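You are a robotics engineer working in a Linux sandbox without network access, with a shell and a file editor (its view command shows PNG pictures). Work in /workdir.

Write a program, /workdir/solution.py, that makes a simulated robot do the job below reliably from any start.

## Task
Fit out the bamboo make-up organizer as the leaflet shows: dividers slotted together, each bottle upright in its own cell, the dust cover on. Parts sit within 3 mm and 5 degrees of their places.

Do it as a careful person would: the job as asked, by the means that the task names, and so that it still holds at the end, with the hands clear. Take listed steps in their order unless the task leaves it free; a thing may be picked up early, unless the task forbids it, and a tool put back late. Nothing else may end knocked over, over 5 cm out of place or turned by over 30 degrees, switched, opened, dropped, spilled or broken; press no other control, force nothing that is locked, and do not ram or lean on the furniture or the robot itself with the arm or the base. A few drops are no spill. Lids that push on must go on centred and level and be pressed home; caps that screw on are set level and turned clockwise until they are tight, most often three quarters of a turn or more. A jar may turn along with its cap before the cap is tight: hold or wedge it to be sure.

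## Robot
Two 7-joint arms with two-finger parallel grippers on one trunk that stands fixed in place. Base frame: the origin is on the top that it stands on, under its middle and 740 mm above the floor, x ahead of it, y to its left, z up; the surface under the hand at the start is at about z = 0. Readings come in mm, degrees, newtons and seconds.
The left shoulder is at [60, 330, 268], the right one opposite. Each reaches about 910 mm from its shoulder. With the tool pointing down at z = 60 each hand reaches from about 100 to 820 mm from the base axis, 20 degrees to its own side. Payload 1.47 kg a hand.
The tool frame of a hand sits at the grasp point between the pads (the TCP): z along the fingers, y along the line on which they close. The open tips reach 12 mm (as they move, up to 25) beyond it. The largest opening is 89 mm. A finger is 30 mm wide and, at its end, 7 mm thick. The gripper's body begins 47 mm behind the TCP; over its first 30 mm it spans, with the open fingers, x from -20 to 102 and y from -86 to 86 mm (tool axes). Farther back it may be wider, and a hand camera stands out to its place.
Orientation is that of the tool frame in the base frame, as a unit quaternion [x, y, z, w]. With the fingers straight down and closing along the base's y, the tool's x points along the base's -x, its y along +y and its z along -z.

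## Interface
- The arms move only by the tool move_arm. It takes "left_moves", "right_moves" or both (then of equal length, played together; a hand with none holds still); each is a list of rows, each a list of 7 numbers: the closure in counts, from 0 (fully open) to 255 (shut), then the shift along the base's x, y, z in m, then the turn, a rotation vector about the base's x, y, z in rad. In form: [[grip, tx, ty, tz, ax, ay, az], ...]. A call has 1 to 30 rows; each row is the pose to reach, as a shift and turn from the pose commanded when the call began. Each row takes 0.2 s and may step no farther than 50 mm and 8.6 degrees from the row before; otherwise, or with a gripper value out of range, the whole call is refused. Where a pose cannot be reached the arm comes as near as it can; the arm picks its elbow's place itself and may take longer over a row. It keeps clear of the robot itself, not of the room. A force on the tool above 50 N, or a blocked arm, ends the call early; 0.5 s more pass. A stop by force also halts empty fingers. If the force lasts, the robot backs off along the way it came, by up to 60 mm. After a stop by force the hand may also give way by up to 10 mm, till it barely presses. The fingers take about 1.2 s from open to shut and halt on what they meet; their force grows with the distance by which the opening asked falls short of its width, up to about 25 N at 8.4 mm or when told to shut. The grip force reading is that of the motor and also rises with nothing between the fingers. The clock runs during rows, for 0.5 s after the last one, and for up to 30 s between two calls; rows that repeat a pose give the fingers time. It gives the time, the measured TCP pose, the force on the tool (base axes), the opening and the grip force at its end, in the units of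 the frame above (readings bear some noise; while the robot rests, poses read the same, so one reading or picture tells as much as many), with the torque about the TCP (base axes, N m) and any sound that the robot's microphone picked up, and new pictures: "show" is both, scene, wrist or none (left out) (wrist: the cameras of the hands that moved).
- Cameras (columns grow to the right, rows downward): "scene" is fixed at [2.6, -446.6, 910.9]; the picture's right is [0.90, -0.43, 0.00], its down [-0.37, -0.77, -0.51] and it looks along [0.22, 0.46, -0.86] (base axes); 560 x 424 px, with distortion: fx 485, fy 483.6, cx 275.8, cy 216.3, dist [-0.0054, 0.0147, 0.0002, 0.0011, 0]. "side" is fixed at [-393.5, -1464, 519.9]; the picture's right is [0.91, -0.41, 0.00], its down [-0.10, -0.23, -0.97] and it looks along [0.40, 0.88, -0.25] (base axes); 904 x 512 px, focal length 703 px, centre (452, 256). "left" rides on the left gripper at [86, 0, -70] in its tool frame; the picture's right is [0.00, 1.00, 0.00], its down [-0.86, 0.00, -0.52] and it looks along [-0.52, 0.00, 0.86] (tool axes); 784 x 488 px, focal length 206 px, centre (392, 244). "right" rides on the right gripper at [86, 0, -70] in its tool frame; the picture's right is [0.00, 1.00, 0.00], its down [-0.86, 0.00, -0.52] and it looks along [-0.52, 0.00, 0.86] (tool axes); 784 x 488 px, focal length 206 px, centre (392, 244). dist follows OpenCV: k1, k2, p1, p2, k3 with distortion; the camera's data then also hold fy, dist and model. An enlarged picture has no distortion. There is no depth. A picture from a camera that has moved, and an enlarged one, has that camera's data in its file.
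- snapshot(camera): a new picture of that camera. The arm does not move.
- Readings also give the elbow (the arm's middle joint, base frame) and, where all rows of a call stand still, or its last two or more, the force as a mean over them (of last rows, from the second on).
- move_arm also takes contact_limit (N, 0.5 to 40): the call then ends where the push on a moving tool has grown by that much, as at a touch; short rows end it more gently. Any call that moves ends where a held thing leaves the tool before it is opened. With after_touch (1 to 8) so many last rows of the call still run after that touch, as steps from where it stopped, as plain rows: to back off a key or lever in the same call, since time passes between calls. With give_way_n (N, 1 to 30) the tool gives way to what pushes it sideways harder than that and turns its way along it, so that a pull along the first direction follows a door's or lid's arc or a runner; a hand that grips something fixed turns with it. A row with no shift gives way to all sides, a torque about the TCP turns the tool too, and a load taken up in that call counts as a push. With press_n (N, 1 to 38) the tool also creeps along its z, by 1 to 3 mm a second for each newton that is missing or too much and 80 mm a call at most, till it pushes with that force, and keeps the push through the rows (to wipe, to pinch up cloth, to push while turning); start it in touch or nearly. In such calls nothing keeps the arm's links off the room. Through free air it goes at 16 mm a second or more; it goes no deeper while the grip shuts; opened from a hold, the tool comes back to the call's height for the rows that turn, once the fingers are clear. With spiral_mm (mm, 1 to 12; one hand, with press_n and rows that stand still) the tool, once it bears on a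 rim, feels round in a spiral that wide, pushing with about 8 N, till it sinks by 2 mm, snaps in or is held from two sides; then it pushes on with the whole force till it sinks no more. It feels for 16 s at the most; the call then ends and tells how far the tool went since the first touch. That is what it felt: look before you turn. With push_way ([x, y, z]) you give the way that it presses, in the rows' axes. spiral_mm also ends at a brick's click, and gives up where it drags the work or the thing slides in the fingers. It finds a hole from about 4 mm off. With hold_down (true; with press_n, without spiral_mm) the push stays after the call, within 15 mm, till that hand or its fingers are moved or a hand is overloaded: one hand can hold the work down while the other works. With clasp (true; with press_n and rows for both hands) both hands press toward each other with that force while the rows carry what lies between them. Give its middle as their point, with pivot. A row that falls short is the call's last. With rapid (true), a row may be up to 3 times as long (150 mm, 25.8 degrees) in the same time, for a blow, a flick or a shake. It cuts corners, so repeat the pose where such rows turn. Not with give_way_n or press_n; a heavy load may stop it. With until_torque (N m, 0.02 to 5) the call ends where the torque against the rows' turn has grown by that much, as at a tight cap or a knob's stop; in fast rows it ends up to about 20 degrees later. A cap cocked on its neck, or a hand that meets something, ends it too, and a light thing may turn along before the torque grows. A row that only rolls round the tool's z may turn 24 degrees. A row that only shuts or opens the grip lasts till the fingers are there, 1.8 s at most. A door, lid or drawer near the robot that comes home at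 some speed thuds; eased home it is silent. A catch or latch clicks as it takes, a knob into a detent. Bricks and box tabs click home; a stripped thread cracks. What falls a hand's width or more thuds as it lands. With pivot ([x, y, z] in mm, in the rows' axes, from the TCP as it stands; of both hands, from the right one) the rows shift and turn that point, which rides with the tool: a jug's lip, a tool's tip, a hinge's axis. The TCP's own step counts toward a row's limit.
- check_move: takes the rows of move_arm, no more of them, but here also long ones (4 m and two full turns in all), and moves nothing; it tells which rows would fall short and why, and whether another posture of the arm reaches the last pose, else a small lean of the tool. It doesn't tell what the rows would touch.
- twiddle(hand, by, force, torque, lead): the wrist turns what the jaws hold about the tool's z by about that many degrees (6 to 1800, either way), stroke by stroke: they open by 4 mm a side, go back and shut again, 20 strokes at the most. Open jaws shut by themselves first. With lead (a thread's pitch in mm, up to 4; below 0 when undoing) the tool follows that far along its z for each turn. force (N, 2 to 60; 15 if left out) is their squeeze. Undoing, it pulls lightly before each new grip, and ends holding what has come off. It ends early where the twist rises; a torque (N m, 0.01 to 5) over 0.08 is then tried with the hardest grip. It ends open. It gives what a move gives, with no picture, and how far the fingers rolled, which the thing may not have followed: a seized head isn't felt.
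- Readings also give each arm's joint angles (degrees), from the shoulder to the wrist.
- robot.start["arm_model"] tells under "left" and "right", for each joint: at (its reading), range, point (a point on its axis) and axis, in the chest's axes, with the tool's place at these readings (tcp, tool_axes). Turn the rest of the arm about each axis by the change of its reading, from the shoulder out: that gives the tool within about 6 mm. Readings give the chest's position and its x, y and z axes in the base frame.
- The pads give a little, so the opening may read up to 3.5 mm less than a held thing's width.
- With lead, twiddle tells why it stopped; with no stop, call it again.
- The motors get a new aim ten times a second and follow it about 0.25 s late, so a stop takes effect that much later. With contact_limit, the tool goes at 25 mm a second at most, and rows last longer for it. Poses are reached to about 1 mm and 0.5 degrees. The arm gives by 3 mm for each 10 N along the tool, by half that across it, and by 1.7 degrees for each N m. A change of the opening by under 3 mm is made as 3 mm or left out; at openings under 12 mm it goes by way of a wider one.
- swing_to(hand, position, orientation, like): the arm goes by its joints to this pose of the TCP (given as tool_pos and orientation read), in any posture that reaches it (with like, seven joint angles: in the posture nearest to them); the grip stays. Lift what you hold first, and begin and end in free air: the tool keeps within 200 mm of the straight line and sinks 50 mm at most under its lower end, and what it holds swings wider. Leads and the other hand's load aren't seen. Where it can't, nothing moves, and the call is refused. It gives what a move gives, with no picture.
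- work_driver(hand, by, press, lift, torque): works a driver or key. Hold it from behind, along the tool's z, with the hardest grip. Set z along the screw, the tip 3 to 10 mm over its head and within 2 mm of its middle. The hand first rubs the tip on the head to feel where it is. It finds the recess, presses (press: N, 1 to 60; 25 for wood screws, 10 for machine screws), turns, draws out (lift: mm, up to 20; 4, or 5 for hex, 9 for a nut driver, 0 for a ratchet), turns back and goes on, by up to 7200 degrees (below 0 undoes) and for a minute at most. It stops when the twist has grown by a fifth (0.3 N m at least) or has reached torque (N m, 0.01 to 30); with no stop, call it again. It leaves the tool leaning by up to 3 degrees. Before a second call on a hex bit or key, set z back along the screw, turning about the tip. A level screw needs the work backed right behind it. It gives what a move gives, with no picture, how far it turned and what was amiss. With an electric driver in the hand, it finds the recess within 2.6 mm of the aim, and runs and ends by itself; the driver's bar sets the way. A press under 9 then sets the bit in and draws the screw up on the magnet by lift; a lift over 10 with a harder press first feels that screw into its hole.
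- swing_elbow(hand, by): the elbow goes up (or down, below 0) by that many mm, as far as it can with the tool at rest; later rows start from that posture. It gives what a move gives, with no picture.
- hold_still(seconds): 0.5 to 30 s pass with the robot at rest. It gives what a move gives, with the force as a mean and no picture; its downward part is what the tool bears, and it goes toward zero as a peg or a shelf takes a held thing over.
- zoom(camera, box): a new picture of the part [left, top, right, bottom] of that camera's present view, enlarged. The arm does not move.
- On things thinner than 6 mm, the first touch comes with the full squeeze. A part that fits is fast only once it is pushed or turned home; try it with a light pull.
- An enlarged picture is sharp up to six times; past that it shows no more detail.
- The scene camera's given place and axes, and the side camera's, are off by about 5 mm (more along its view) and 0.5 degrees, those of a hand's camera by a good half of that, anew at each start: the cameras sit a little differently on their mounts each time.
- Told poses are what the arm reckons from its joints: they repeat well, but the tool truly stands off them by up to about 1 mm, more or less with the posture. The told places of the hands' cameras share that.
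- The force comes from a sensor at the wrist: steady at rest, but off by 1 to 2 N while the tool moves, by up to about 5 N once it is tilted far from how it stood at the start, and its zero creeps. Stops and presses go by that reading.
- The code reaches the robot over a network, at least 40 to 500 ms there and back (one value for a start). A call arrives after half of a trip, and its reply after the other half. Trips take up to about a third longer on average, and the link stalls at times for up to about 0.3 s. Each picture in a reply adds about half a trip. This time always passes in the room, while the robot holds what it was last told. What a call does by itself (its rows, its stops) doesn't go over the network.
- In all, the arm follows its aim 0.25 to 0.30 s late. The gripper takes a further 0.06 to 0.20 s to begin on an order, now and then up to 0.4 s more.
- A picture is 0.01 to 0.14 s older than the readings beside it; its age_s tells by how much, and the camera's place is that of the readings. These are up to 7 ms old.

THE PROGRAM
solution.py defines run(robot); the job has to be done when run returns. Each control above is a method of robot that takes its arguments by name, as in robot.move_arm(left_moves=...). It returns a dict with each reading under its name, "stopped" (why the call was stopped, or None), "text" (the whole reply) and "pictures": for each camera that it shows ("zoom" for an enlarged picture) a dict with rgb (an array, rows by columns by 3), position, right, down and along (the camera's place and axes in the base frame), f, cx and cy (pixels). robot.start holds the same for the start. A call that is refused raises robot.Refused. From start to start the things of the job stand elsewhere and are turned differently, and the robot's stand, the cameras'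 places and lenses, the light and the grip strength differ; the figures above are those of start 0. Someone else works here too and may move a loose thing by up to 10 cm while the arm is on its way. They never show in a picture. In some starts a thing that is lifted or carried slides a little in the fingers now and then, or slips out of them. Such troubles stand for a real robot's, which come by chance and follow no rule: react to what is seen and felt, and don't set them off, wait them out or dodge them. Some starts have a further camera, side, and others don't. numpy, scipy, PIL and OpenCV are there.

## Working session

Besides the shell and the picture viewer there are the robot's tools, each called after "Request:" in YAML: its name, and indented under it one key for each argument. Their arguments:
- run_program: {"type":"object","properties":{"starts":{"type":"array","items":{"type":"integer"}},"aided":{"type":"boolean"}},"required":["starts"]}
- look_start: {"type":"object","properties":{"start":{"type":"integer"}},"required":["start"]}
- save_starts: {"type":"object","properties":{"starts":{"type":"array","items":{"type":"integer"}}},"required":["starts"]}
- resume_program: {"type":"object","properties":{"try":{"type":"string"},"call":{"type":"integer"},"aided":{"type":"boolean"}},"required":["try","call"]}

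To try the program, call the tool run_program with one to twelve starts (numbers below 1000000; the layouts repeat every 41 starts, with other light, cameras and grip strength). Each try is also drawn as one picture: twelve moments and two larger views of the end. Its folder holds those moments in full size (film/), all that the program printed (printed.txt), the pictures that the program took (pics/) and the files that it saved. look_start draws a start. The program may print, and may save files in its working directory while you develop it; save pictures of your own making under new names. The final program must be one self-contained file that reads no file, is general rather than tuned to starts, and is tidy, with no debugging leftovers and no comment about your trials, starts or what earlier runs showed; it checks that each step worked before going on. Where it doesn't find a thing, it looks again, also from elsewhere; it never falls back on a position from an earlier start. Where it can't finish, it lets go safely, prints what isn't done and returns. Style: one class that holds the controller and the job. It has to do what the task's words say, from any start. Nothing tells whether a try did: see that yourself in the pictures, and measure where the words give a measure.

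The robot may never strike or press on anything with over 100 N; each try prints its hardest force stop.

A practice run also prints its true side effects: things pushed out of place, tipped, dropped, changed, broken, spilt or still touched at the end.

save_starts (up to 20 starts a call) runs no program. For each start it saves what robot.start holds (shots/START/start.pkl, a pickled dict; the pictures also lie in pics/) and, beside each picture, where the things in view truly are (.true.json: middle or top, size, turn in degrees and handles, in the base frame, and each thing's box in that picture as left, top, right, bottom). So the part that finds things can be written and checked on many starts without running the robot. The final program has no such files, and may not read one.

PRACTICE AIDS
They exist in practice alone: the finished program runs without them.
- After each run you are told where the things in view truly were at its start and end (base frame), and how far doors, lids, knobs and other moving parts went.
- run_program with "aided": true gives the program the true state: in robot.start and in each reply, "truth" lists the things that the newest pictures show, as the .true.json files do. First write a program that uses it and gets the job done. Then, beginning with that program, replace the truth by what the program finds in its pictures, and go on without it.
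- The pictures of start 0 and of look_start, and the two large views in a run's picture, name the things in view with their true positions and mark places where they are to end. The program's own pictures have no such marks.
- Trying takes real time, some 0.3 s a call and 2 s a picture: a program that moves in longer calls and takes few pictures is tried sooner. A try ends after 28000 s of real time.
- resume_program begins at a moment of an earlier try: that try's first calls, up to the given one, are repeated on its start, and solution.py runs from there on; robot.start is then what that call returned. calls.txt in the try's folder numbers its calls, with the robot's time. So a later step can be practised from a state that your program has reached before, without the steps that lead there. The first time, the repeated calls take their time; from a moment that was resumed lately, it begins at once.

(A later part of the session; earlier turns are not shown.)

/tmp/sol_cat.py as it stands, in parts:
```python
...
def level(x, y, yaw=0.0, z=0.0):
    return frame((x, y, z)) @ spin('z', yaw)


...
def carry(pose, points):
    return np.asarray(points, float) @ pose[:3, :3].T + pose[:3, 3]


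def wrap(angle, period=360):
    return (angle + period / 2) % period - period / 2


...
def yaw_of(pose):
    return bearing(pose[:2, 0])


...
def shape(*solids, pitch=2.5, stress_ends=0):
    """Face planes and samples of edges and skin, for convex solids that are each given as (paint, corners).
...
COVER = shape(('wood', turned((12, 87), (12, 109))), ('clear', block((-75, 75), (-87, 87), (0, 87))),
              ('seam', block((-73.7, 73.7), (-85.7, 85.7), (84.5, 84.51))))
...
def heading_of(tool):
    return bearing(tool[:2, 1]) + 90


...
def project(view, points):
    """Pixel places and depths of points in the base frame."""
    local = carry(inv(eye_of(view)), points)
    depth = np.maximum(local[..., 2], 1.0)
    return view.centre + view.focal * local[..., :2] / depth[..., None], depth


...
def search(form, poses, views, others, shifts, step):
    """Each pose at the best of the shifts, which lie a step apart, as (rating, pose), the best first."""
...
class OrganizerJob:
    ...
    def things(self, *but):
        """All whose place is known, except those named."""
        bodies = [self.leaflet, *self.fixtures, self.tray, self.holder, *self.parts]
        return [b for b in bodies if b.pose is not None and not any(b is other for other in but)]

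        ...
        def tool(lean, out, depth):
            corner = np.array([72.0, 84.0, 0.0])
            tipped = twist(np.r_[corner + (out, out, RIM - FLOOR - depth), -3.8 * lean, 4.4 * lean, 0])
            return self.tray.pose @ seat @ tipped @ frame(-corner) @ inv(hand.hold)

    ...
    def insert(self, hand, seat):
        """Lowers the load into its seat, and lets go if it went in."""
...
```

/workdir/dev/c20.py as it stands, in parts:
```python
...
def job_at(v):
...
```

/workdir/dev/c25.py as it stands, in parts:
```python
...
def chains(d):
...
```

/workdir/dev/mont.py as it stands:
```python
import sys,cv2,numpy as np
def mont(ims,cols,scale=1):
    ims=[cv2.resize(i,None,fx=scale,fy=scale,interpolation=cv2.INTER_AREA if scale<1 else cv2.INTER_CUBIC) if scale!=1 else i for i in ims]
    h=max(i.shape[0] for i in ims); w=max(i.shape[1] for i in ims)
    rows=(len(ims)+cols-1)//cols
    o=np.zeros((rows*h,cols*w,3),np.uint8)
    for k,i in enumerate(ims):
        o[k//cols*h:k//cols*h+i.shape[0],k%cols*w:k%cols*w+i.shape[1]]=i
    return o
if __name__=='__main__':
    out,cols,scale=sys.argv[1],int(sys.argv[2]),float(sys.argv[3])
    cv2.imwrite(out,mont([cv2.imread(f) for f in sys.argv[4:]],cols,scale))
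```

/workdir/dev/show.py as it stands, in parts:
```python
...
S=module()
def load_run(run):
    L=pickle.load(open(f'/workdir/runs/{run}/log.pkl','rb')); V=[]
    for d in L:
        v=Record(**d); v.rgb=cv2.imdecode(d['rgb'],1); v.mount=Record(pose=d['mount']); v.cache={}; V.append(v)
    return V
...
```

```bash
cd /workdir; sed -n 278,311p dev/src/d_control.py; sed -n 1,85p dev/src/e_find.py; cat dev/debug.py; cat dev/c25.py; cat dev/c22.py
```

```text
    # ------------------------------------------------------------ looking

    def view_from(self, hand, picture):
        axes = Rotation.from_matrix(np.array([picture['right'], picture['down'], picture['along']]).T).as_matrix()
        return Record(rgb=picture['rgb'], told=frame(picture['position'], axes), mount=hand.mount, focal=picture['f'],
                      centre=np.array([picture['cx'], picture['cy']]) - 0.5, tool=hand.tool,
                      opening=hand.gap, cache={})

    def look(self, hand, *bodies, margin=25):
        """A picture from the hand's camera, enlarged to the bodies or else to what lies clear of the fingers."""
        camera = hand.camera
        low, high = camera.size * (0.2, 0), camera.size * (0.8, 0.6)
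        if bodies:
            points = np.vstack([carry(body.pose, body.shape.edges[::3, :3]) for body in bodies])
            points = points[:, None] + block((-margin, margin), (-margin, margin), [0])
            local = carry(inv(hand.tool @ camera.pose @ hand.mount.pose), points.reshape(-1, 3))
            pixels = camera.centre + camera.focal * local[:, :2] / np.maximum(local[:, 2:], 20)
            low = pixels.min(0).clip(0, camera.size * 0.7 - 80)
            high = pixels.max(0).clip(low + 80, camera.size * (1, 0.7))
        reply = self.robot.zoom(camera=hand.name, box=[int(v) for v in (*low, *high)])
        self.latest_view = self.view_from(hand, reply['pictures']['zoom'])
        return self.latest_view

    def look_down_at(self, hand, place, height, rolls):
        """Brings the camera over a place, or as near as the shoulder allows, with the first wrist roll in reach."""
        outward = np.asarray(place) - hand.shoulder[:2]
        place = hand.shoulder[:2] + outward * max(1, 270 / norm(outward))
        for roll in rolls:
            heading = bearing(outward) + roll
            tool = frame((*(place - (86 - 0.2 * (height + 40)) * unit(heading)[:2]), height)) @ pointing_down(heading)
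            if self.strain(hand, tool) < np.inf and self.is_free(tool) and self.travel(hand, tool, OPEN):
                return True
        return False

    # ------------------------------------------------------------ finding things

    def find_leaflet(self, views):
        facing = [level(*(620 * unit(angle))[:2], angle - 90 + yaw)
                  for angle in (-30, -10, 10, 30) for yaw in range(-60, 61, 5)]
        score, pose = max((search(SHEET, [pose @ spin('z', yaw) for yaw in (-2, 0, 2)], views, [], disc(18, 6), 6)[0]
                           for _, pose in search(SHEET, facing, views, [], disc(150, 15), 15)[:5]), key=first_of)
        sheet = Record(shape=SHEET, pose=pose)
        fit(sheet, views, [], (20, 20, 0, 0, 0, 5), 8)
        self.leaflet.pose = sheet.pose if score > 0.6 else None
        return score > 0.6

    def survey(self):
        """Pictures of the whole work area from above."""
        views = []
        for hand in self.hands:
            for x, y, heading in ((330, 330, 0), (330, 450, 135), (270, 300, 90), (240, 0, -90), (200, 130, -140)):
                tool = frame((x, y * hand.side, 320)) @ pointing_down(heading * hand.side)
                if self.is_free(tool) and self.travel(hand, tool, OPEN):
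                    views.append(self.look(hand))
        return views

    @staticmethod
    def match(form, guesses, views, others, span, step):
        """The best of the poses guessed for a thing that rests on something level, as (rating, pose)."""
        views = best_views(views, carry(guesses[0], form.middle), others) or views[-1:]
        return best_fit(form, guesses, views, others, disc(span, step), step, ON_TABLE)

    def spot(self, form, guesses, views, others, span, step):
        """The best match of a shape among groups of guessed poses, as (rating, pose)."""
        return best_apart(form, [self.match(form, group, views, others, span, step) for group in guesses], others)

    def at_patches(self, paint, height, radius, stances, views, others):
        """For each of the likeliest patches of a paint, the poses of a thing there in all of the stances."""
        return [[level(*place) @ stance for stance in stances]
                for place in colour_spots(paint, height, radius, views, others, self.table, 5 if radius < 30 else 2)]

    def contents(self):
        return [part for part in self.parts if part.pose is not None and lies_over(self.tray, part.pose[:3, 3])
                and not any(hand.load is part for hand in self.hands)]

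    def move_tray(self, pose):
        for part in self.contents():
            part.pose = pose @ inv(self.tray.pose) @ part.pose
        self.tray.pose = pose

    def find_tray(self, views):
        """Finds the tray; if it was seen before, it is taken to have turned by less than a right angle."""
        others = self.things(self.tray, *self.contents())
        guesses = self.at_patches('wood', 30, 70, [spin('z', yaw) for yaw in range(0, 180, 6)], views, others)
        score, pose = self.spot(TRAY, guesses, views, others, 30, 5)
        if score < FOUND:
            return False
        if self.tray.pose is not None and abs(wrap(yaw_of(pose) - yaw_of(self.tray.pose))) > 90:
            pose = pose @ spin('z', 180)
        self.move_tray(pose)
        return True

    def calibrate(self, hand, earlier):
        """Learns how the camera sits on the hand by looking at the tray from all round; gives those views."""
        views, others = [], self.things(self.tray)
        for height, rolls in ((215, (-115, -95, -75)), (160, (-40, -20, -60)), (215, (40, 60, 20)),
                              (160, (115, 95, 75))):
            if self.look_down_at(hand, self.tray.pose[:2, 3], height, rolls):
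                views.append(self.look(hand, self.tray))
        far = best_views([view for view in earlier if view.mount is hand.mount], self.tray.pose[:3, 3], others)
        if len(views) >= 3:
            share = fit_mount(self.tray, views + far, others, hand.mount)
            self.say('calibrate', hand.name, len(views), len(far), share, untwist(hand.mount.pose))
            if share > 0.85:
                return views
        hand.mount.pose = np.eye(4)
        return None

    def racked(self):
        return [part for part in self.parts if part.rack_row is not None]

    def put_at(self, part, pose):
        """Notes where a part is; for a racked one the pose is its holder's."""
        if part.rack_row is None:
            part.pose = pose
            return
        self.holder.pose = pose
        for divider in self.racked():
            divider.pose = pose @ frame((0, divider.rack_row, FLOOR))


# ================================================================ development hooks
import pickle, re, time, traceback
np.set_printoptions(precision=2, suppress=True, linewidth=200)
LOG = open('log.txt', 'w')


def true_pose(t, part):
    return level(*t['centre'][:2], t['yaw'], t['foot_top_z'][0])


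def true_for(truth, part):
    word = {'divider': part.name.split()[0], 'cover': 'cover'}.get(part.kind, part.paint)
    kind = {'divider': 'divider', 'cover': 'cover'}.get(part.kind, part.kind)
    ts = [t for t in truth or () if word in t['name'] and kind in t['name']]
    at = part.pose[:3, 3] if part.pose is not None else np.zeros(3)
    return min(ts, key=lambda t: norm(np.array(t['centre']) - at), default=None)


class Dev(OrganizerJob):
    def __init__(self, robot):
        self.log, self.truth, self.t0, self.events = [], None, time.process_time(), []
        super().__init__(robot)

    def say(self, *words):
        line = ' '.join(['[%4.0f|c%d|v%d]' % (self.reading['time_s'], sum(self.robot.calls.values()), len(self.log) - 1),
                         *['%.2f' % w if isinstance(w, float) else str(w) for w in words]])
        print(line, file=LOG, flush=True)
        if str(words[0]).isupper():
            self.events.append(line[:90])

    def view_from(self, hand, picture):
        v = super().view_from(hand, picture)
        if hasattr(self, 'parts'):
            self.log.append(dict(rgb=cv2.imencode('.jpg', v.rgb, [cv2.IMWRITE_JPEG_QUALITY, 98, cv2.IMWRITE_JPEG_SAMPLING_FACTOR, cv2.IMWRITE_JPEG_SAMPLING_FACTOR_444])[1], told=v.told, mount=hand.mount.pose.copy(), focal=v.focal, centre=v.centre,
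                                 tool=v.tool, opening=v.opening, hand=hand.name, load=hand.load and hand.load.name,
                                 time=self.reading['time_s'], truth=self.truth, poses={
                                     getattr(b, 'name', 'tray'): b.pose.copy() for b in [self.tray, *self.parts] if b.pose is not None},
                                 racked=[p.name for p in self.racked()], table=self.table,
                                 leaflet=self.leaflet.pose, holder=self.holder.pose))
        return v

    def play(self, hand, poses, **options):
        load = hand.load
        ok = super().play(hand, poses, **options)
        if not ok:
            self.say('DROP' if load and not hand.load else 'SHORT', hand.name, self.reading['stopped'], untwist(inv(poses[-1]) @ hand.tool), hand.gap, hand.force)
        sound = [l for l in self.reading['text'].split('\n') if 'ound' in l or 'thud' in l or 'heard' in l]
        if sound:
            self.say('SOUND', sound)
        return ok

    def lose(self, part):
        self.say('LOSE', part.name, part.pose[:3, 3], true_for(self.truth, part))
        super().lose(part)

    def trace(self, hand, bottom, push):
        self.steps = getattr(self, 'steps', []) + ['%.1f:%.1f,%.1f,%.1f' % (hand.tool[2, 3] - bottom, *(push[:2] @ hand.tool[:2, :2]), push[2])] * int(norm(push) > 1.3)

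    def ease_down(self, hand, bottom, rest):
        self.steps = []
        super().ease_down(hand, bottom, rest)
        left = hand.tool[2, 3] - bottom
        self.say('ease' if abs(left) < 2.5 else 'EASE', 'left %.1f' % left, ' '.join(self.steps))

    def measure_load(self, hand, just_gripped=False):
        ok = super().measure_load(hand, just_gripped)
        t = true_for(self.truth, hand.load)
        if just_gripped:
            self.hold0 = hand.hold
        if t and stands(hand.load.pose):
            off = (np.array(t['centre']) - carry(hand.load.pose, hand.load.shape.middle)) @ hand.tool[:3, :3]
            drift = (np.array(t['centre']) - carry(hand.tool @ self.hold0, hand.load.shape.middle)) @ hand.tool[:3, :3]
            if norm(drift) > 2.6 or t['tilt'] > 2:
                self.say('SLIDE', hand.load.name, drift, 'tilt', t['tilt'], 'yaw', wrap(t['yaw'] - yaw_of(hand.tool @ self.hold0), 180))
            self.say('  true load' if norm(off) < 3.5 else 'LOADOFF', off, 'yaw', wrap(t['yaw'] - yaw_of(hand.load.pose), 180), 'tilt', t['tilt'], 'gap', hand.gap)
        return ok

    def study(self, part, *more):
        ok = super().study(part, *more)
        t = true_for(self.truth, part)
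        if t:
            self.say('  true study', (np.array(t['centre']) - carry(part.pose, part.shape.middle)) @ spin('z', yaw_of(part.pose))[:3, :3], 'yaw', wrap(t['yaw'] - yaw_of(part.pose), part.period or 1), 'tilt', t['tilt'], np.degrees(np.arccos(part.pose[2, 2].clip(-1, 1))))
        return ok

    def take_stock(self):
        super().take_stock()
        self.say('stock', {getattr(b, 'name', 'tray'): (*b.pose[:2, 3].round().astype(int).tolist(), round(yaw_of(b.pose))) for b in [self.tray, *self.parts]})

    def watch(self, truth):
        old, self.truth = getattr(self, 'known', []), truth
        busy = [p for p in self.parts if p is getattr(self, 'current', None) and p.name in getattr(self, 'gripped', ())]
        for t in truth:
            same = [o for o in old if o['name'] == t['name']]
            d = min((norm(np.subtract(o['centre'], t['centre'])) for o in same), default=0)
            if d > 4 and not any(p.kind in t['name'] for p in busy) and len(same) == 1 + ('divider' in t['name'] and 'holder' not in t['name']):
                self.say('MOVED', t['name'][:14], t['centre'], 'by %.0f' % d, 'tilt', t['tilt'], 'yaw', t['yaw'], same[0]['yaw'])
        self.known = truth + [o for o in old if not any(t['name'] == o['name'] for t in truth)]

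    def pick(self, part, plan):
        self.current, self.hold0 = part, inv(plan.pinch)
        return super().pick(part, plan)

    def set_fingers(self, hand, opening):
        if opening == 0:
            self.gripped = [self.current.name]
        return super().set_fingers(hand, opening)

    def verdict(self):
        tray = [t for t in self.truth or () if t['name'] == 'bamboo organizer']
        if not tray:
            return ''
        T, bad, worst = level(*tray[0]['centre'][:2], tray[0]['yaw']), [], [0, 0]
        for part in self.parts:
            keep, part.pose = part.pose, T @ part.seat
            t = true_for(self.truth, part)
            if t is None:
                bad.append(part.name + '?')
                continue
            off = untwist(inv(part.pose) @ true_pose(t, part))
            d, a = norm(off[:3]), max(abs(wrap(off[5], part.period)) if part.period else 0, t['tilt'])
            worst = [max(worst[0], d), max(worst[1], a)]
            if d > 3 or a > 5:
                bad.append(part.name)
        return 'worst %.1f mm %.0f deg; bad: %s' % (*worst, bad if len(bad) < 4 else len(bad))


class Tap:
    def __init__(self, robot):
        self._r, self.job, self.calls, self.last = robot, None, {}, None

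    def __getattr__(self, name):
        f = getattr(self._r, name)
        if name in ('start', 'Refused'):
            return f

        def call(**kw):
            r = f(**kw)
            self.calls[name] = self.calls.get(name, 0) + 1
            if self.job is not None:
                if r.get('truth'):
                    self.job.watch(r['truth'])
                if name == 'check_move' and 'fall short' in r['text']:
                    text = re.sub(r'row [0-9, ]+ \(', '(', r['text']).replace('hand would fall short: ', '')[:105]
                    if text[:45] != self.last:
                        self.job.say('  check:', text.replace('\n', ' '))
                    self.last = text[:45]
            return r
        return call


def run(robot):
    tap = Tap(robot)
    job = tap.job = Dev(tap)
    try:
        job.run()
    except Exception:
        print(traceback.format_exc()[-600:])
    pickle.dump(job.log, open('log.pkl', 'wb'))
    job.say('end', job.verdict())
    print('\n'.join(job.events[:6]))
    print('END done', sum(p.done for p in job.parts), 'events', len(job.events), job.verdict(), 'cpu %.0f MB %d' % (time.process_time() - job.t0, __import__('resource').getrusage(0).ru_maxrss // 1024))
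"""offline in-hand measures: chain of looks after the lift"""
import sys,re,glob,time,pickle; sys.path.insert(0,'/workdir/dev')
from c20 import *
from multiprocessing import Pool
block,spin,best_fit=S.block,S.spin,S.best_fit
def chains(d):
    cur=None
    for l in open(d+'/log.txt'):
        if '] grip' in l:
            if cur and len(cur)>1: yield cur[:3]
            cur=[]
        m=re.match(r'.*\|v(\d+)\] load ',l)
        if m and cur is not None: cur.append(int(m[1]))
    if cur and len(cur)>1: yield cur[:3]
def old(p,v,O,hold,axes):
    score,pose=best_fit(p.shape,[v.tool@hold],[v],O,block(range(-4,5),(-1,0,1),[0])@axes.T,1,(2,.7,.15,.5,1,4),axes)
    if p.kind!='cover':
        sl=best_fit(p.shape,[v.tool@spin('y',a)@hold for a in(-10,-5,0,5,10)],[v],O,block(range(-8,9),[0],range(-12,4))@axes.T,1,(2,.7,2,.5,3,4),axes)
        score,pose=max((score,pose),(sl[0]-.1,sl[1]),key=S.first_of)
    return score,pose
def mk(fx,fz,pen,fy=1):
  def new(p,v,O,hold,axes):
    score,pose=best_fit(p.shape,[v.tool@hold],[v],O,block([0],(-1,0,1),range(-12,3))@axes.T,1,(fx,.7,fz,.5,fy,4),axes)
    if pen:
        sl=best_fit(p.shape,[v.tool@spin('y',a)@hold for a in(-10,-5,0,5,10)],[v],O,block(range(-8,9),[0],range(-12,4))@axes.T,1,(2,.7,2,.5,3,4),axes)
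        score,pose=max((score,pose),(sl[0]-pen,sl[1]),key=S.first_of)
    return score,pose
  return new
VAR={'old':old,'z.15':mk(.15,2,0),'z.5':mk(.5,2,0),'z.15t.3':mk(.15,2,0,.3),'z.15p':mk(.15,2,.1)}
def one(d):
    out=[]; C=list(chains(d))
    if not C: return out
    V=load_run(d.split('/')[-1])
    for c in C:
        name=V[c[1]].load
        if 'divider' in name: continue
        for k,f in VAR.items():
            hold=inv(V[c[1]].tool)@V[c[1]].poses[name]
            for i in c[1:]:
                v=V[i]; J=job_at(v); p=[p for p in J.parts if p.name==name][0]; axes=spin('z',S.heading_of(v.tool))[:3,:3]
                score,pose=f(p,v,J.things(p),hold,axes)
                if score>.35: hold=inv(v.tool)@pose
            pose=v.tool@hold; t=[t for t in v.truth if all(w in t['name'] for w in name.split())][0]
            e=(t['centre']-S.carry(pose,p.shape.middle))@axes
            out.append((k,d[-11:],i,name,[*e,S.wrap(t['yaw']-S.yaw_of(pose),180)*(p.period>0),np.degrees(np.arccos(min(pose[2,2],1)))-t['tilt'],score]))
        for i in c: V[i].cache.clear()
    return out
if __name__=='__main__':
    R=sum(Pool(2).map(one,sorted(glob.glob('/workdir/runs/02[489]_*')),1),[]); pickle.dump(R,open('/tmp/c25.pkl','wb'))
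    np.set_printoptions(precision=2,suppress=True,linewidth=200)
    for kind in('foundation','lacquer','serum','cover'):
        for k in VAR:
            e=np.array([r[4] for r in R if r[0]==k and kind in r[3]]); print(kind[:5],k.ljust(8),len(e),'rms',np.sqrt((e**2).mean(0)),'max',abs(e[:,:5]).max(0))
"""offline divider studies"""
import sys,re,glob,time; sys.path.insert(0,'/workdir/dev')
from c20 import *
def studies():
    for d in sorted(glob.glob('/workdir/runs/02[58]_*')+glob.glob('/workdir/runs/03*')):
        run=d.split('/')[-1]; V=None; name=None; n=0
        for l in open(d+'/log.txt'):
            m=re.search(r'(?:find|plan|recheck) ((?:long|short) divider \d|\w+ \w+)',l)
            if m: name=m[1]
            m=re.match(r'.*\|v(\d+)\] study',l)
            if m and 'divider' in name:
                n+=1
                if run=='028_start85' and n>1: continue
                V=V or load_run(run); yield run,V,int(m[1]),name
if __name__=='__main__':
  errs=[]
  for run,V,i,name in studies():
    J=job_at(V[i]); p=[p for p in J.parts if p.name==name][0]
    if p.pose is None: continue
    t0=time.process_time(); score,pose=J.spot_divider(p,V[i-1:i+1],J.things(p))
    c=S.carry(pose,p.shape.middle); ts=[t for t in V[i].truth if name.split()[0] in t['name'] and 'divider' in t['name']]
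    t=min(ts,key=lambda t:norm(c-t['centre'])); z=S.carry(pose,p.shape.corners)[:,2]
    tilt=np.degrees(np.arccos(pose[2,2].clip(-1,1))); e=[*(t['centre']-c)@S.spin('z',S.yaw_of(pose))[:3,:3],tilt-t['tilt']]
    errs.append(np.abs(e))
    if norm(e[:3])>1.9 or abs(e[3])>3.5 or score<.68: print(run[:3]+run[9:],i,name,'%.2f'%score,np.round(e,1),'tilt',t['tilt'],t['foot_top_z'],np.round([z.min(),z.max()]),'%.1fs'%(time.process_time()-t0))
    V[i].cache.clear(); V[i-1].cache.clear()
  print(len(errs),np.median(errs,0).round(2),np.percentile(errs,85,axis=0).round(2))
```

```bash
cd /workdir; ls runs | tail -12; grep -n "" runs/030_start94/log.txt | sed -n '/dust cover/,$p' | tail -70 | cut -c1-170
```

```text
029_start90
029_start91
029_start92
029_start93
030_start100
030_start79
030_start94
030_start95
030_start96
030_start97
030_start98
030_start99
262:[1279|c782|v150] seated 0.84 [-0.57 -0.35  1.39 -0.04  0.18 -0.4 ]
263:[1279|c782|v150] seated 0.81 [ 0.42  0.45  0.68  0.06 -0.13 -1.43]
264:[1279|c782|v150] seated 0.73 [ 0.19 -1.15  1.44 -0.34  0.05 -0.62]
265:[1282|c785|v150] plan dust cover left spot 0.00 tilt -0.00 rolls -21.75 31.41 room 93.00 19.70
266:[1288|c788|v151] recheck dust cover 0.58 [-0.43 -0.02 -0.44]
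267:[1293|c791|v152] recheck dust cover 0.55 [-0.2  -0.04 -0.09]
268:[1296|c792|v152] grip 23.60 [ 11.  -5.  -6. 143.  -1.  42. -21.]
269:[1296|c793|v153] load 0.47 [-0.5  -0.15 -0.02 -0.31  0.35 -0.02]
270:[1296|c793|v153]   true load [ 0.8  -0.36 -0.48] yaw 0.69 tilt 0 gap 23.60
271:[1303|c797|v154] tray 0.64 0.92 [ 0.34 -0.23  0.07]
272:[1303|c798|v155] load 0.48 [ 0.57 -0.4   7.41  0.29 -0.35  0.08]
273:[1303|c798|v155] SLIDE dust cover [ 1.28 -0.11  5.51] tilt 0 yaw 2.17
274:[1303|c798|v155]   true load [ 1.08  0.59 -1.9 ] yaw 2.25 tilt 0 gap 23.60
275:[1310|c801|v156] tray 0.58 0.80 [ 0.08  0.36 -0.04]
276:[1310|c802|v157] load 0.51 [-1.64  1.26  0.66  0.02  0.93  0.42]
277:[1310|c802|v157] SLIDE dust cover [ 0.46 -0.28  5.52] tilt 1 yaw 2.17
278:[1310|c802|v157]   true load [ 0.8  -0.82 -2.54] yaw 2.67 tilt 1 gap 23.60
279:[1323|c810|v157]   hook [1. 4. 7.] [-0.1   0.02 -0.  ]
280:[1329|c815|v157]   hook [ 1. -3.  7.] [2.28 0.65 1.6 ]
281:[1332|c817|v157] NOT PLACED True None 38.80
282:[1336|c820|v158] tray 0.64 0.87 [-0.51 -0.88  0.06]
283:[1339|c823|v159] tray 0.60 0.89 [-0.04  0.51 -0.02]
284:[1339|c824|v160] load 0.48 [ 0.12 -1.04 -0.32 -0.1  -0.09  0.1 ]
285:[1339|c824|v160] SLIDE dust cover [ 2.58 -1.2   5.4 ] tilt 3 yaw 1.81
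286:[1339|c824|v160] LOADOFF [ 2.91 -0.81 -2.34] yaw 2.41 tilt 3 gap 23.60
287:[1345|c827|v161] tray 0.60 0.82 [ 0.1   0.25 -0.06]
288:[1345|c828|v162] load 0.49 [0.01 0.36 0.26 0.05 0.14 0.54]
289:[1345|c828|v162] SLIDE dust cover [ 3.02 -1.48  5.68] tilt 2 yaw 2.34
290:[1345|c828|v162] LOADOFF [ 3.17 -1.4  -2.33] yaw 3.48 tilt 2 gap 23.60
291:[1358|c836|v162]   hook [1. 4. 7.] [-0.12 -0.08  0.1 ]
292:[1365|c841|v162]   hook [ 1. -3.  7.] [2.28 0.65 0.2 ]
293:[1366|c842|v162] NOT PLACED True None 40.65
294:[1369|c845|v163] tray 0.64 0.91 [0.06 0.06 0.18]
295:[1372|c848|v164] tray 0.60 0.87 [-0.29 -0.34 -0.08]
296:[1372|c849|v165] load 0.47 [ 0.54 -0.43 -1.35 -0.1  -0.43  0.46]
297:[1372|c849|v165] SLIDE dust cover [ 3.14 -1.27  4.99] tilt 4 yaw 1.89
298:[1372|c849|v165] LOADOFF [ 3.26 -0.87 -1.66] yaw 3.49 tilt 4 gap 23.60
299:[1379|c852|v166] tray 0.58 0.74 [ 0.16  0.31 -0.06]
300:[1379|c853|v167] load 0.44 [-0.7   0.49  1.72 -0.09  0.22  0.46]
301:[1379|c853|v167] SLIDE dust cover [ 3.1  -1.19  5.82] tilt 4 yaw 2.42
302:[1379|c853|v167] LOADOFF [ 3.66 -1.39 -2.55] yaw 4.49 tilt 4 gap 23.60
303:[1392|c861|v167]   hook [1. 4. 7.] [0.26 0.25 0.  ]
304:[1399|c866|v167]   hook [ 1. -3.  7.] [2.26 0.55 1.2 ]
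305:[1401|c868|v167] NOT PLACED True None 38.56
306:[1405|c871|v168] tray 0.64 0.85 [-0.   -0.22  0.15]
307:[1405|c871|v168] PUT BACK dust cover
308:[1437|c890|v168] ease left -2.3 0.5:0.6,0.2,1.4 -1.3:0.6,-0.3,1.7 -2.3:0.5,-0.6,3.1
309:[1443|c895|v169] recheck dust cover 0.60 [ 1.86 -0.34  4.21]
310:[1445|c898|v169] plan dust cover left spot 0.00 tilt 0.35 rolls -62.95 -13.36 room 92.85 17.70
311:[1451|c901|v170] recheck dust cover 0.58 [-0.11 -0.35 -0.18]
312:[1456|c904|v171] recheck dust cover 0.57 [-0.52 -0.09 -0.84]
313:[1459|c905|v171] grip 23.60 [ 15.  -5. -10. 142.  -1.  43. -62.]
314:[1459|c906|v172] load 0.53 [-0.03  0.72  0.01  0.4  -0.74 -0.03]
315:[1459|c906|v172]   true load [ 0.76 -0.55 -0.49] yaw -0.46 tilt 0 gap 23.60
316:[1466|c910|v173] tray 0.62 0.94 [-0.04 -0.35 -0.09]
317:[1466|c911|v174] load 0.42 [ 0.15  0.11  5.82  0.2  -0.48 -1.11]
318:[1466|c911|v174] SLIDE dust cover [ 0.17 -0.3   3.41] tilt 1 yaw 3.15
319:[1466|c911|v174]   true load [ 0.52 -0.22 -2.4 ] yaw 2.04 tilt 1 gap 23.60
320:[1472|c914|v175] tray 0.68 0.84 [-0.38  0.    0.02]
321:[1472|c915|v176] load 0.56 [-0.31 -0.08 -0.7  -0.46  0.3  -1.05]
322:[1472|c915|v176] SLIDE dust cover [-0.16  0.    3.61] tilt 1 yaw 2.39
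323:[1472|c915|v176]   true load [ 0.15 -0.39 -1.51] yaw 0.24 tilt 1 gap 23.60
324:[1485|c923|v176]   hook [1. 4. 7.] [-0.1   0.02 -0.  ]
325:[1492|c928|v176]   hook [ 1. -3.  7.] [ 3.06  1.91 -1.3 ]
326:[1499|c933|v176]   hook [ 0. -3.  8.] [ 0.45  0.21 -0.2 ]
327:[1505|c938|v176]   hook [ 0.  -0.5 15. ] [-0.71 -0.46  0.2 ]
328:[1522|c950|v176] ease left -0.3 0.5:-0.9,-0.7,2.0 -0.3:-1.8,-1.7,3.6
329:[1526|c953|v177] tray 0.69 0.87 [-0.02 -0.04  0.01]
330:[1526|c954|v178] seated 0.66 [ 0.22 -0.06 -0.84 -0.   -0.   -0.  ]
331:[1538|c958|v178] end worst 1.9 mm 4 deg; bad: []
```

```bash
cd /workdir; cat dev/c20.py | head -40; cat dev/show.py; ls runs | wc -l; nproc; grep -l "SLIDE dust" runs/*/log.txt
```

```text
"""offline re-find of dropped parts"""
import sys,re,glob,ast,time; sys.path.insert(0,'/workdir/dev')
from show import *
from numpy.linalg import norm,inv
def job_at(v):
    J=S.OrganizerJob.__new__(S.OrganizerJob); J.parts=J.list_parts()
    J.hands=[Record(name=n,side=s,shoulder=np.array([60.,330*s,268]),load=None) for n,s in(('left',1),('right',-1))]
    J.fixtures=[Record(shape=S.POST,pose=np.eye(4))]+[Record(shape=S.PILLAR,pose=S.frame(h.shoulder*(1,1,0))) for h in J.hands]
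    J.leaflet=Record(shape=S.LEAFLET,pose=v.leaflet); J.tray=Record(shape=S.TRAY,pose=v.poses['tray']); J.holder=Record(shape=S.HOLDER,pose=v.holder); J.table=v.table
    for p in J.parts:
        p.pose=v.poses.get(p.name)
        if p.name not in v.racked: p.rack_row=None
    return J
def cases(pattern='023_*'):
    for d in sorted(glob.glob('/workdir/runs/'+pattern)):
        run=d.split('/')[-1]; V=None
        for l in open(d+'/log.txt'):
            m=re.match(r'.*\|v(\d+)\] landed (.*) from \[(.*?)\] (-?\d+) (\[.*)',l)
            if m:
                V=V or load_run(run)
                yield run,V,int(m[1]),m[2],S.level(*map(float,m[3].split()),int(m[4]),100),ast.literal_eval(m[5])
if __name__=='__main__':
  want=sys.argv[1] if len(sys.argv)>1 else ''; ok=0;n=0
  for run,V,i,name,last,ts in cases():
    if not re.search(want,name): continue
    J=job_at(V[i]); p=[p for p in J.parts if p.name==name][0]; p.last_seen=last; p.pose=None
    t0=time.process_time(); score,pose=J.spot_fallen(p,[V[i]],J.things(p))
    c=S.carry(pose,p.shape.middle); t=min(ts,key=lambda t:norm(c-t[0]))
    dy=S.wrap(S.yaw_of(pose)-t[1],p.period) if p.period and t[2]<20 else 0
    good=norm(c-t[0])<9 and abs(dy)<12 and S.stands(pose)==(t[2]<35); ok+=good; n+=1
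    if not good or score<.6: print(run[4:],i,name,'%.2f'%score,(c-t[0]).round(),'dyaw %.0f'%dy,'tilt',t[2],S.stands(pose),'GOOD' if good else '','%.1fs'%(time.process_time()-t0))
    V[i].cache.clear()
  print(ok,n)
"""show.py run views... : overlays of logged views"""
import sys; sys.path.insert(0,'/workdir/dev')
from load import *
from mont import mont
S=module()
def load_run(run):
    L=pickle.load(open(f'/workdir/runs/{run}/log.pkl','rb')); V=[]
    for d in L:
        v=Record(**d); v.rgb=cv2.imdecode(d['rgb'],1); v.mount=Record(pose=d['mount']); v.cache={}; V.append(v)
    return V
PARTS={p.name:p for p in S.OrganizerJob.list_parts()}
def bodies(v): return {n:Record(name=n,shape=S.TRAY if n=='tray' else PARTS[n].shape,pose=p.copy()) for n,p in v.poses.items()}
if __name__=='__main__':
    V=load_run(sys.argv[1]); ims=[]; raw='raw' in sys.argv
    for i in [int(a) for a in sys.argv[2:] if a!='raw']:
        v=V[i]; B=list(bodies(v).values())
        im=v.rgb[...,::-1].copy() if raw else overlay(S,v,B,B); cv2.putText(im,'%d %s'%(i,v.hand),(5,20),0,.6,(0,0,255),2); ims.append(im)
    n=len(ims); cv2.imwrite('/tmp/m.png',mont(ims,min(n,2 if n<=4 else 3),1 if n<=4 else .75))
117
2
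runs/024_start66/log.txt
runs/029_start79/log.txt
runs/029_start90/log.txt
runs/030_start94/log.txt
```

```bash
cd /workdir; python3 dev/show.py 030_start94 153 155 157 174 raw
```

```text
(no output)
```

View /tmp/m.png

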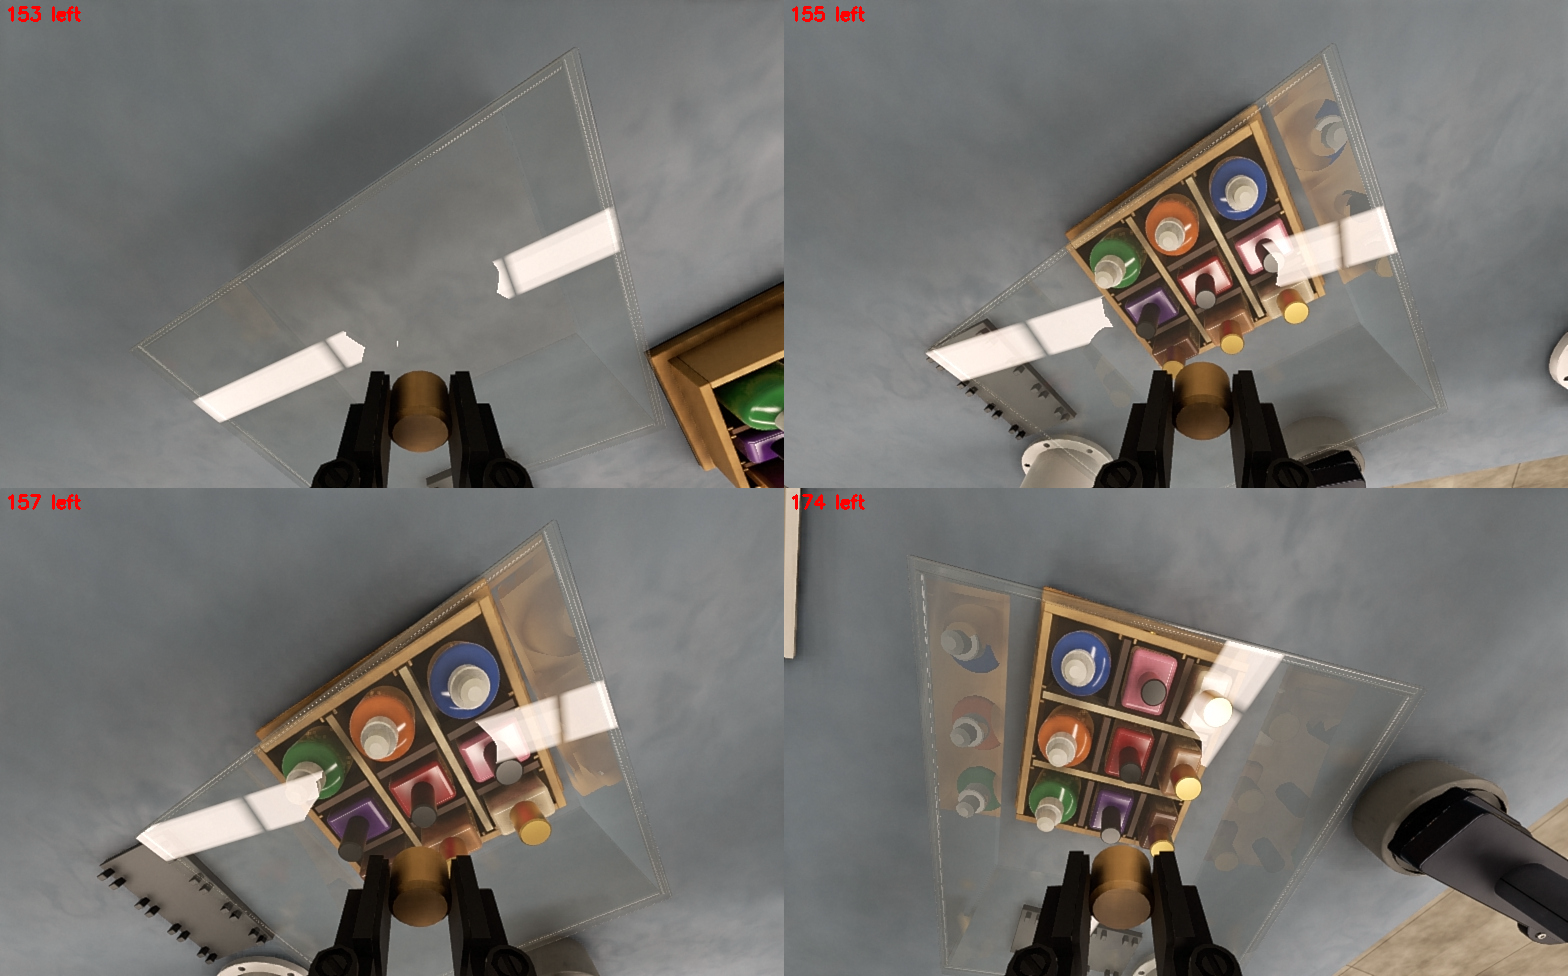

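```bash
cd /workdir/dev; cat > c26.py <<'E'
"""offline in-hand measures with yaw guesses"""
import sys,re,glob,time,pickle; sys.path.insert(0,'/workdir/dev')
from c20 import *
from c25 import chains
from multiprocessing import Pool
block,spin,best_fit=S.block,S.spin,S.best_fit
KIND=sys.argv[1]
def mk(yaws,xs=(0,),fx=.5,ft=1):
  def new(p,v,O,hold,axes):
    P=v.tool@hold
    return best_fit(p.shape,[P@spin('z',y) for y in yaws],[v],O,block(xs,(-1,0,1),range(-12,3))@axes.T,1,(fx,.7,2,.5,ft,4),axes)
  return new
VAR={'now':mk([0]),'y1':mk(range(-8,9)),'y2':mk(range(-8,9,2)),'y1x':mk(range(-8,9),(-2,-1,0,1,2))} if KIND=='cover' else {'now':mk([0]),'y4':mk((-8,-4,0,4,8))}
def one(d):
    out=[]; C=list(chains(d))
    if not C: return out
    V=load_run(d.split('/')[-1])
    for c in C:
        name=V[c[1]].load
        if not re.search(KIND,name): continue
        for k,f in VAR.items():
            hold=inv(V[c[1]].tool)@V[c[1]].poses[name]
            for i in c[1:]:
                v=V[i]; J=job_at(v); p=[p for p in J.parts if p.name==name][0]; axes=spin('z',S.heading_of(v.tool))[:3,:3]
                score,pose=f(p,v,J.things(p),hold,axes)
                if score>.35: hold=inv(v.tool)@pose
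            pose=v.tool@hold; t=[t for t in v.truth if all(w in t['name'] for w in name.split())][0]
            e=(t['centre']-S.carry(pose,p.shape.middle))@axes
            out.append((k,d[-11:],i,name,[*e,S.wrap(t['yaw']-S.yaw_of(pose),180)*(p.period>0),np.degrees(np.arccos(min(pose[2,2],1)))-t['tilt'],score]))
        for i in c: V[i].cache.clear()
    return out
if __name__=='__main__':
    R=sum(Pool(2).map(one,sorted(glob.glob('/workdir/runs/02[489]_*')+glob.glob('/workdir/runs/030_*')),1),[]); pickle.dump(R,open('/tmp/c26.pkl','wb'))
    np.set_printoptions(precision=2,suppress=True,linewidth=200)
    for k in VAR:
        e=np.array([r[4] for r in R if r[0]==k]); print(k.ljust(8),len(e),'rms',np.sqrt((e**2).mean(0)),'max',abs(e[:,:5]).max(0))
    for r in R:
        if abs(r[4][3])>(1.2 if KIND=='cover' else 3) or norm(r[4][:2])>2: print(r[:4],np.array(r[4]))
E
time python3 c26.py cover
```

```text
now      32 rms [0.77 0.86 1.4  0.72 0.43 0.48] max [1.76 1.88 2.54 2.67 1.  ]
y1       32 rms [1.03 0.94 1.93 1.29 0.46 0.49] max [1.92 2.84 6.26 4.08 1.  ]
y2       32 rms [1.07 0.92 2.44 1.18 0.46 0.49] max [2.07 1.88 7.87 2.68 1.  ]
y1x      32 rms [1.68 0.84 1.91 0.94 0.55 0.52] max [4.31 3.06 5.25 2.7  1.06]
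('y1', '024_start53', 175, 'dust cover') [ 1.92 -0.42  2.31  2.79  0.09  0.41]
('y2', '024_start53', 175, 'dust cover') [ 1.83 -0.51  2.31  2.5   0.11  0.4 ]
('y1x', '024_start53', 175, 'dust cover') [2.41 0.21 2.56 1.78 0.34 0.42]
('now', '024_start63', 149, 'dust cover') [ 1.34 -1.35  2.07  1.57 -0.02  0.53]
('y1', '024_start63', 149, 'dust cover') [ 1.51 -1.13  2.46  1.48  0.21  0.53]
('y2', '024_start63', 149, 'dust cover') [ 2.07  0.66  7.02  2.09 -0.65  0.55]
('y1x', '024_start63', 149, 'dust cover') [3.03 0.37 3.96 1.34 0.74 0.61]
('y1', '024_start66', 159, 'dust cover') [ 1.06 -0.29 -0.54  1.7  -0.12  0.4 ]
('y2', '024_start66', 159, 'dust cover') [ 1.04 -0.27 -0.63  1.67 -0.14  0.39]
('y1x', '024_start66', 159, 'dust cover') [ 2.08  3.06  0.2  -0.71 -0.15  0.5 ]
('y1x', '024_start66', 178, 'dust cover') [-2.99  0.76  0.13  0.41 -0.1   0.56]
('y1', '024_start72', 150, 'dust cover') [ 1.18  2.84  6.26  0.55 -0.27  0.37]
('y1x', '024_start72', 150, 'dust cover') [ 2.67  1.58  2.34  0.61 -0.87  0.39]
('y1x', '024_start78', 152, 'dust cover') [-2.49 -0.12  0.82  0.92 -0.2   0.54]
('y2', '028_start61', 165, 'dust cover') [-2.03 -0.59  7.87  2.64  0.94  0.38]
('y1x', '028_start61', 165, 'dust cover') [ 1.93 -0.92  2.69  0.69  1.06  0.37]
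('y1', '028_start80', 147, 'dust cover') [ 1.89  1.8   1.02 -0.89  0.51  0.41]
('y2', '028_start80', 147, 'dust cover') [ 1.89  1.8   1.02 -0.89  0.51  0.41]
('y1', '028_start84', 158, 'dust cover') [1.81 0.52 1.86 1.94 0.47 0.49]
('y2', '028_start84', 158, 'dust cover') [1.8  0.43 2.01 2.06 0.38 0.49]
('y1x', '028_start84', 158, 'dust cover') [2.37 0.11 2.49 1.85 0.19 0.51]
('y1', '028_start87', 158, 'dust cover') [1.43 1.41 3.96 1.83 0.88 0.53]
('y2', '028_start87', 158, 'dust cover') [1.67 1.84 4.53 1.87 0.19 0.53]
('y1x', '028_start87', 158, 'dust cover') [ 2.44 -0.07  3.64  2.01  0.77  0.54]
('y1', '029_start79', 233, 'dust cover') [ 1.02  0.44  2.19  1.31 -0.69  0.48]
('y2', '029_start79', 233, 'dust cover') [ 1.29  0.29  2.27  1.65 -0.43  0.52]
('now', '029_start90', 153, 'dust cover') [ 1.76 -1.    0.57 -0.05  1.    0.48]
('y1', '029_start90', 153, 'dust cover') [ 1.76 -1.    0.57 -0.05  1.    0.48]
('y2', '029_start90', 153, 'dust cover') [ 1.76 -1.    0.57 -0.05  1.    0.48]
('y1', '029_start92', 187, 'dust cover') [ 1.6   0.21  2.3   4.08 -0.44  0.41]
('y1x', '029_start92', 187, 'dust cover') [ 4.31  0.72  5.25 -0.25 -0.38  0.45]
('now', '030_start94', 157, 'dust cover') [0.77 0.86 2.53 2.67 0.08 0.5 ]
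('y1', '030_start94', 157, 'dust cover') [ 0.86  0.89  2.53  2.68 -0.    0.5 ]
('y2', '030_start94', 157, 'dust cover') [0.88 0.59 2.6  2.68 0.06 0.51]
('y1x', '030_start94', 157, 'dust cover') [ 2.    0.1   2.92  2.7  -0.72  0.51]
real	0m52.161s
user	1m38.937s
sys	0m1.756s
```

```bash
cd /workdir/dev; cat > /tmp/o.py <<'E'
import sys; sys.path.insert(0,'/workdir/dev')
from c20 import *
ims=[]
for run,i in (('030_start94',157),('029_start92',187)):
    V=load_run(run); v=V[i]
    t=[t for t in v.truth if 'cover' in t['name']][0]; print(t, v.focal)
    P=S.level(*t['centre'][:2],t['yaw'],t['foot_top_z'][0]); k=2
    im=cv2.resize(v.rgb[...,::-1],None,fx=k,fy=k,interpolation=cv2.INTER_CUBIC)
    for pose,col in ((P,(0,255,0)),(v.poses['dust cover'],(0,0,255))):
        e=S.COVER.edges; e=e[e[:,13]>0][::9]
        for px in S.project(v,S.carry(pose,e[:,:3]))[0]: cv2.circle(im,tuple(((px+.5)*k-.5).round().astype(int).tolist()),1,col,-1)
    ims.append(im[:900,100:1500])
cv2.imwrite('/tmp/m.png',np.vstack(ims))
E
python3 /tmp/o.py
```

```text
{'name': 'clear dust cover', 'centre': [285.0, 64.0, 103.0], 'size': [150.0, 174.0, 109.0], 'yaw': 14.0, 'tilt': 1, 'foot_top_z': [47.0, 159.0]} 322.8
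{'name': 'clear dust cover', 'centre': [479.0, 27.0, 102.0], 'size': [150.0, 174.0, 109.0], 'yaw': 12.0, 'tilt': 1, 'foot_top_z': [47.0, 158.0]} 295.4
```

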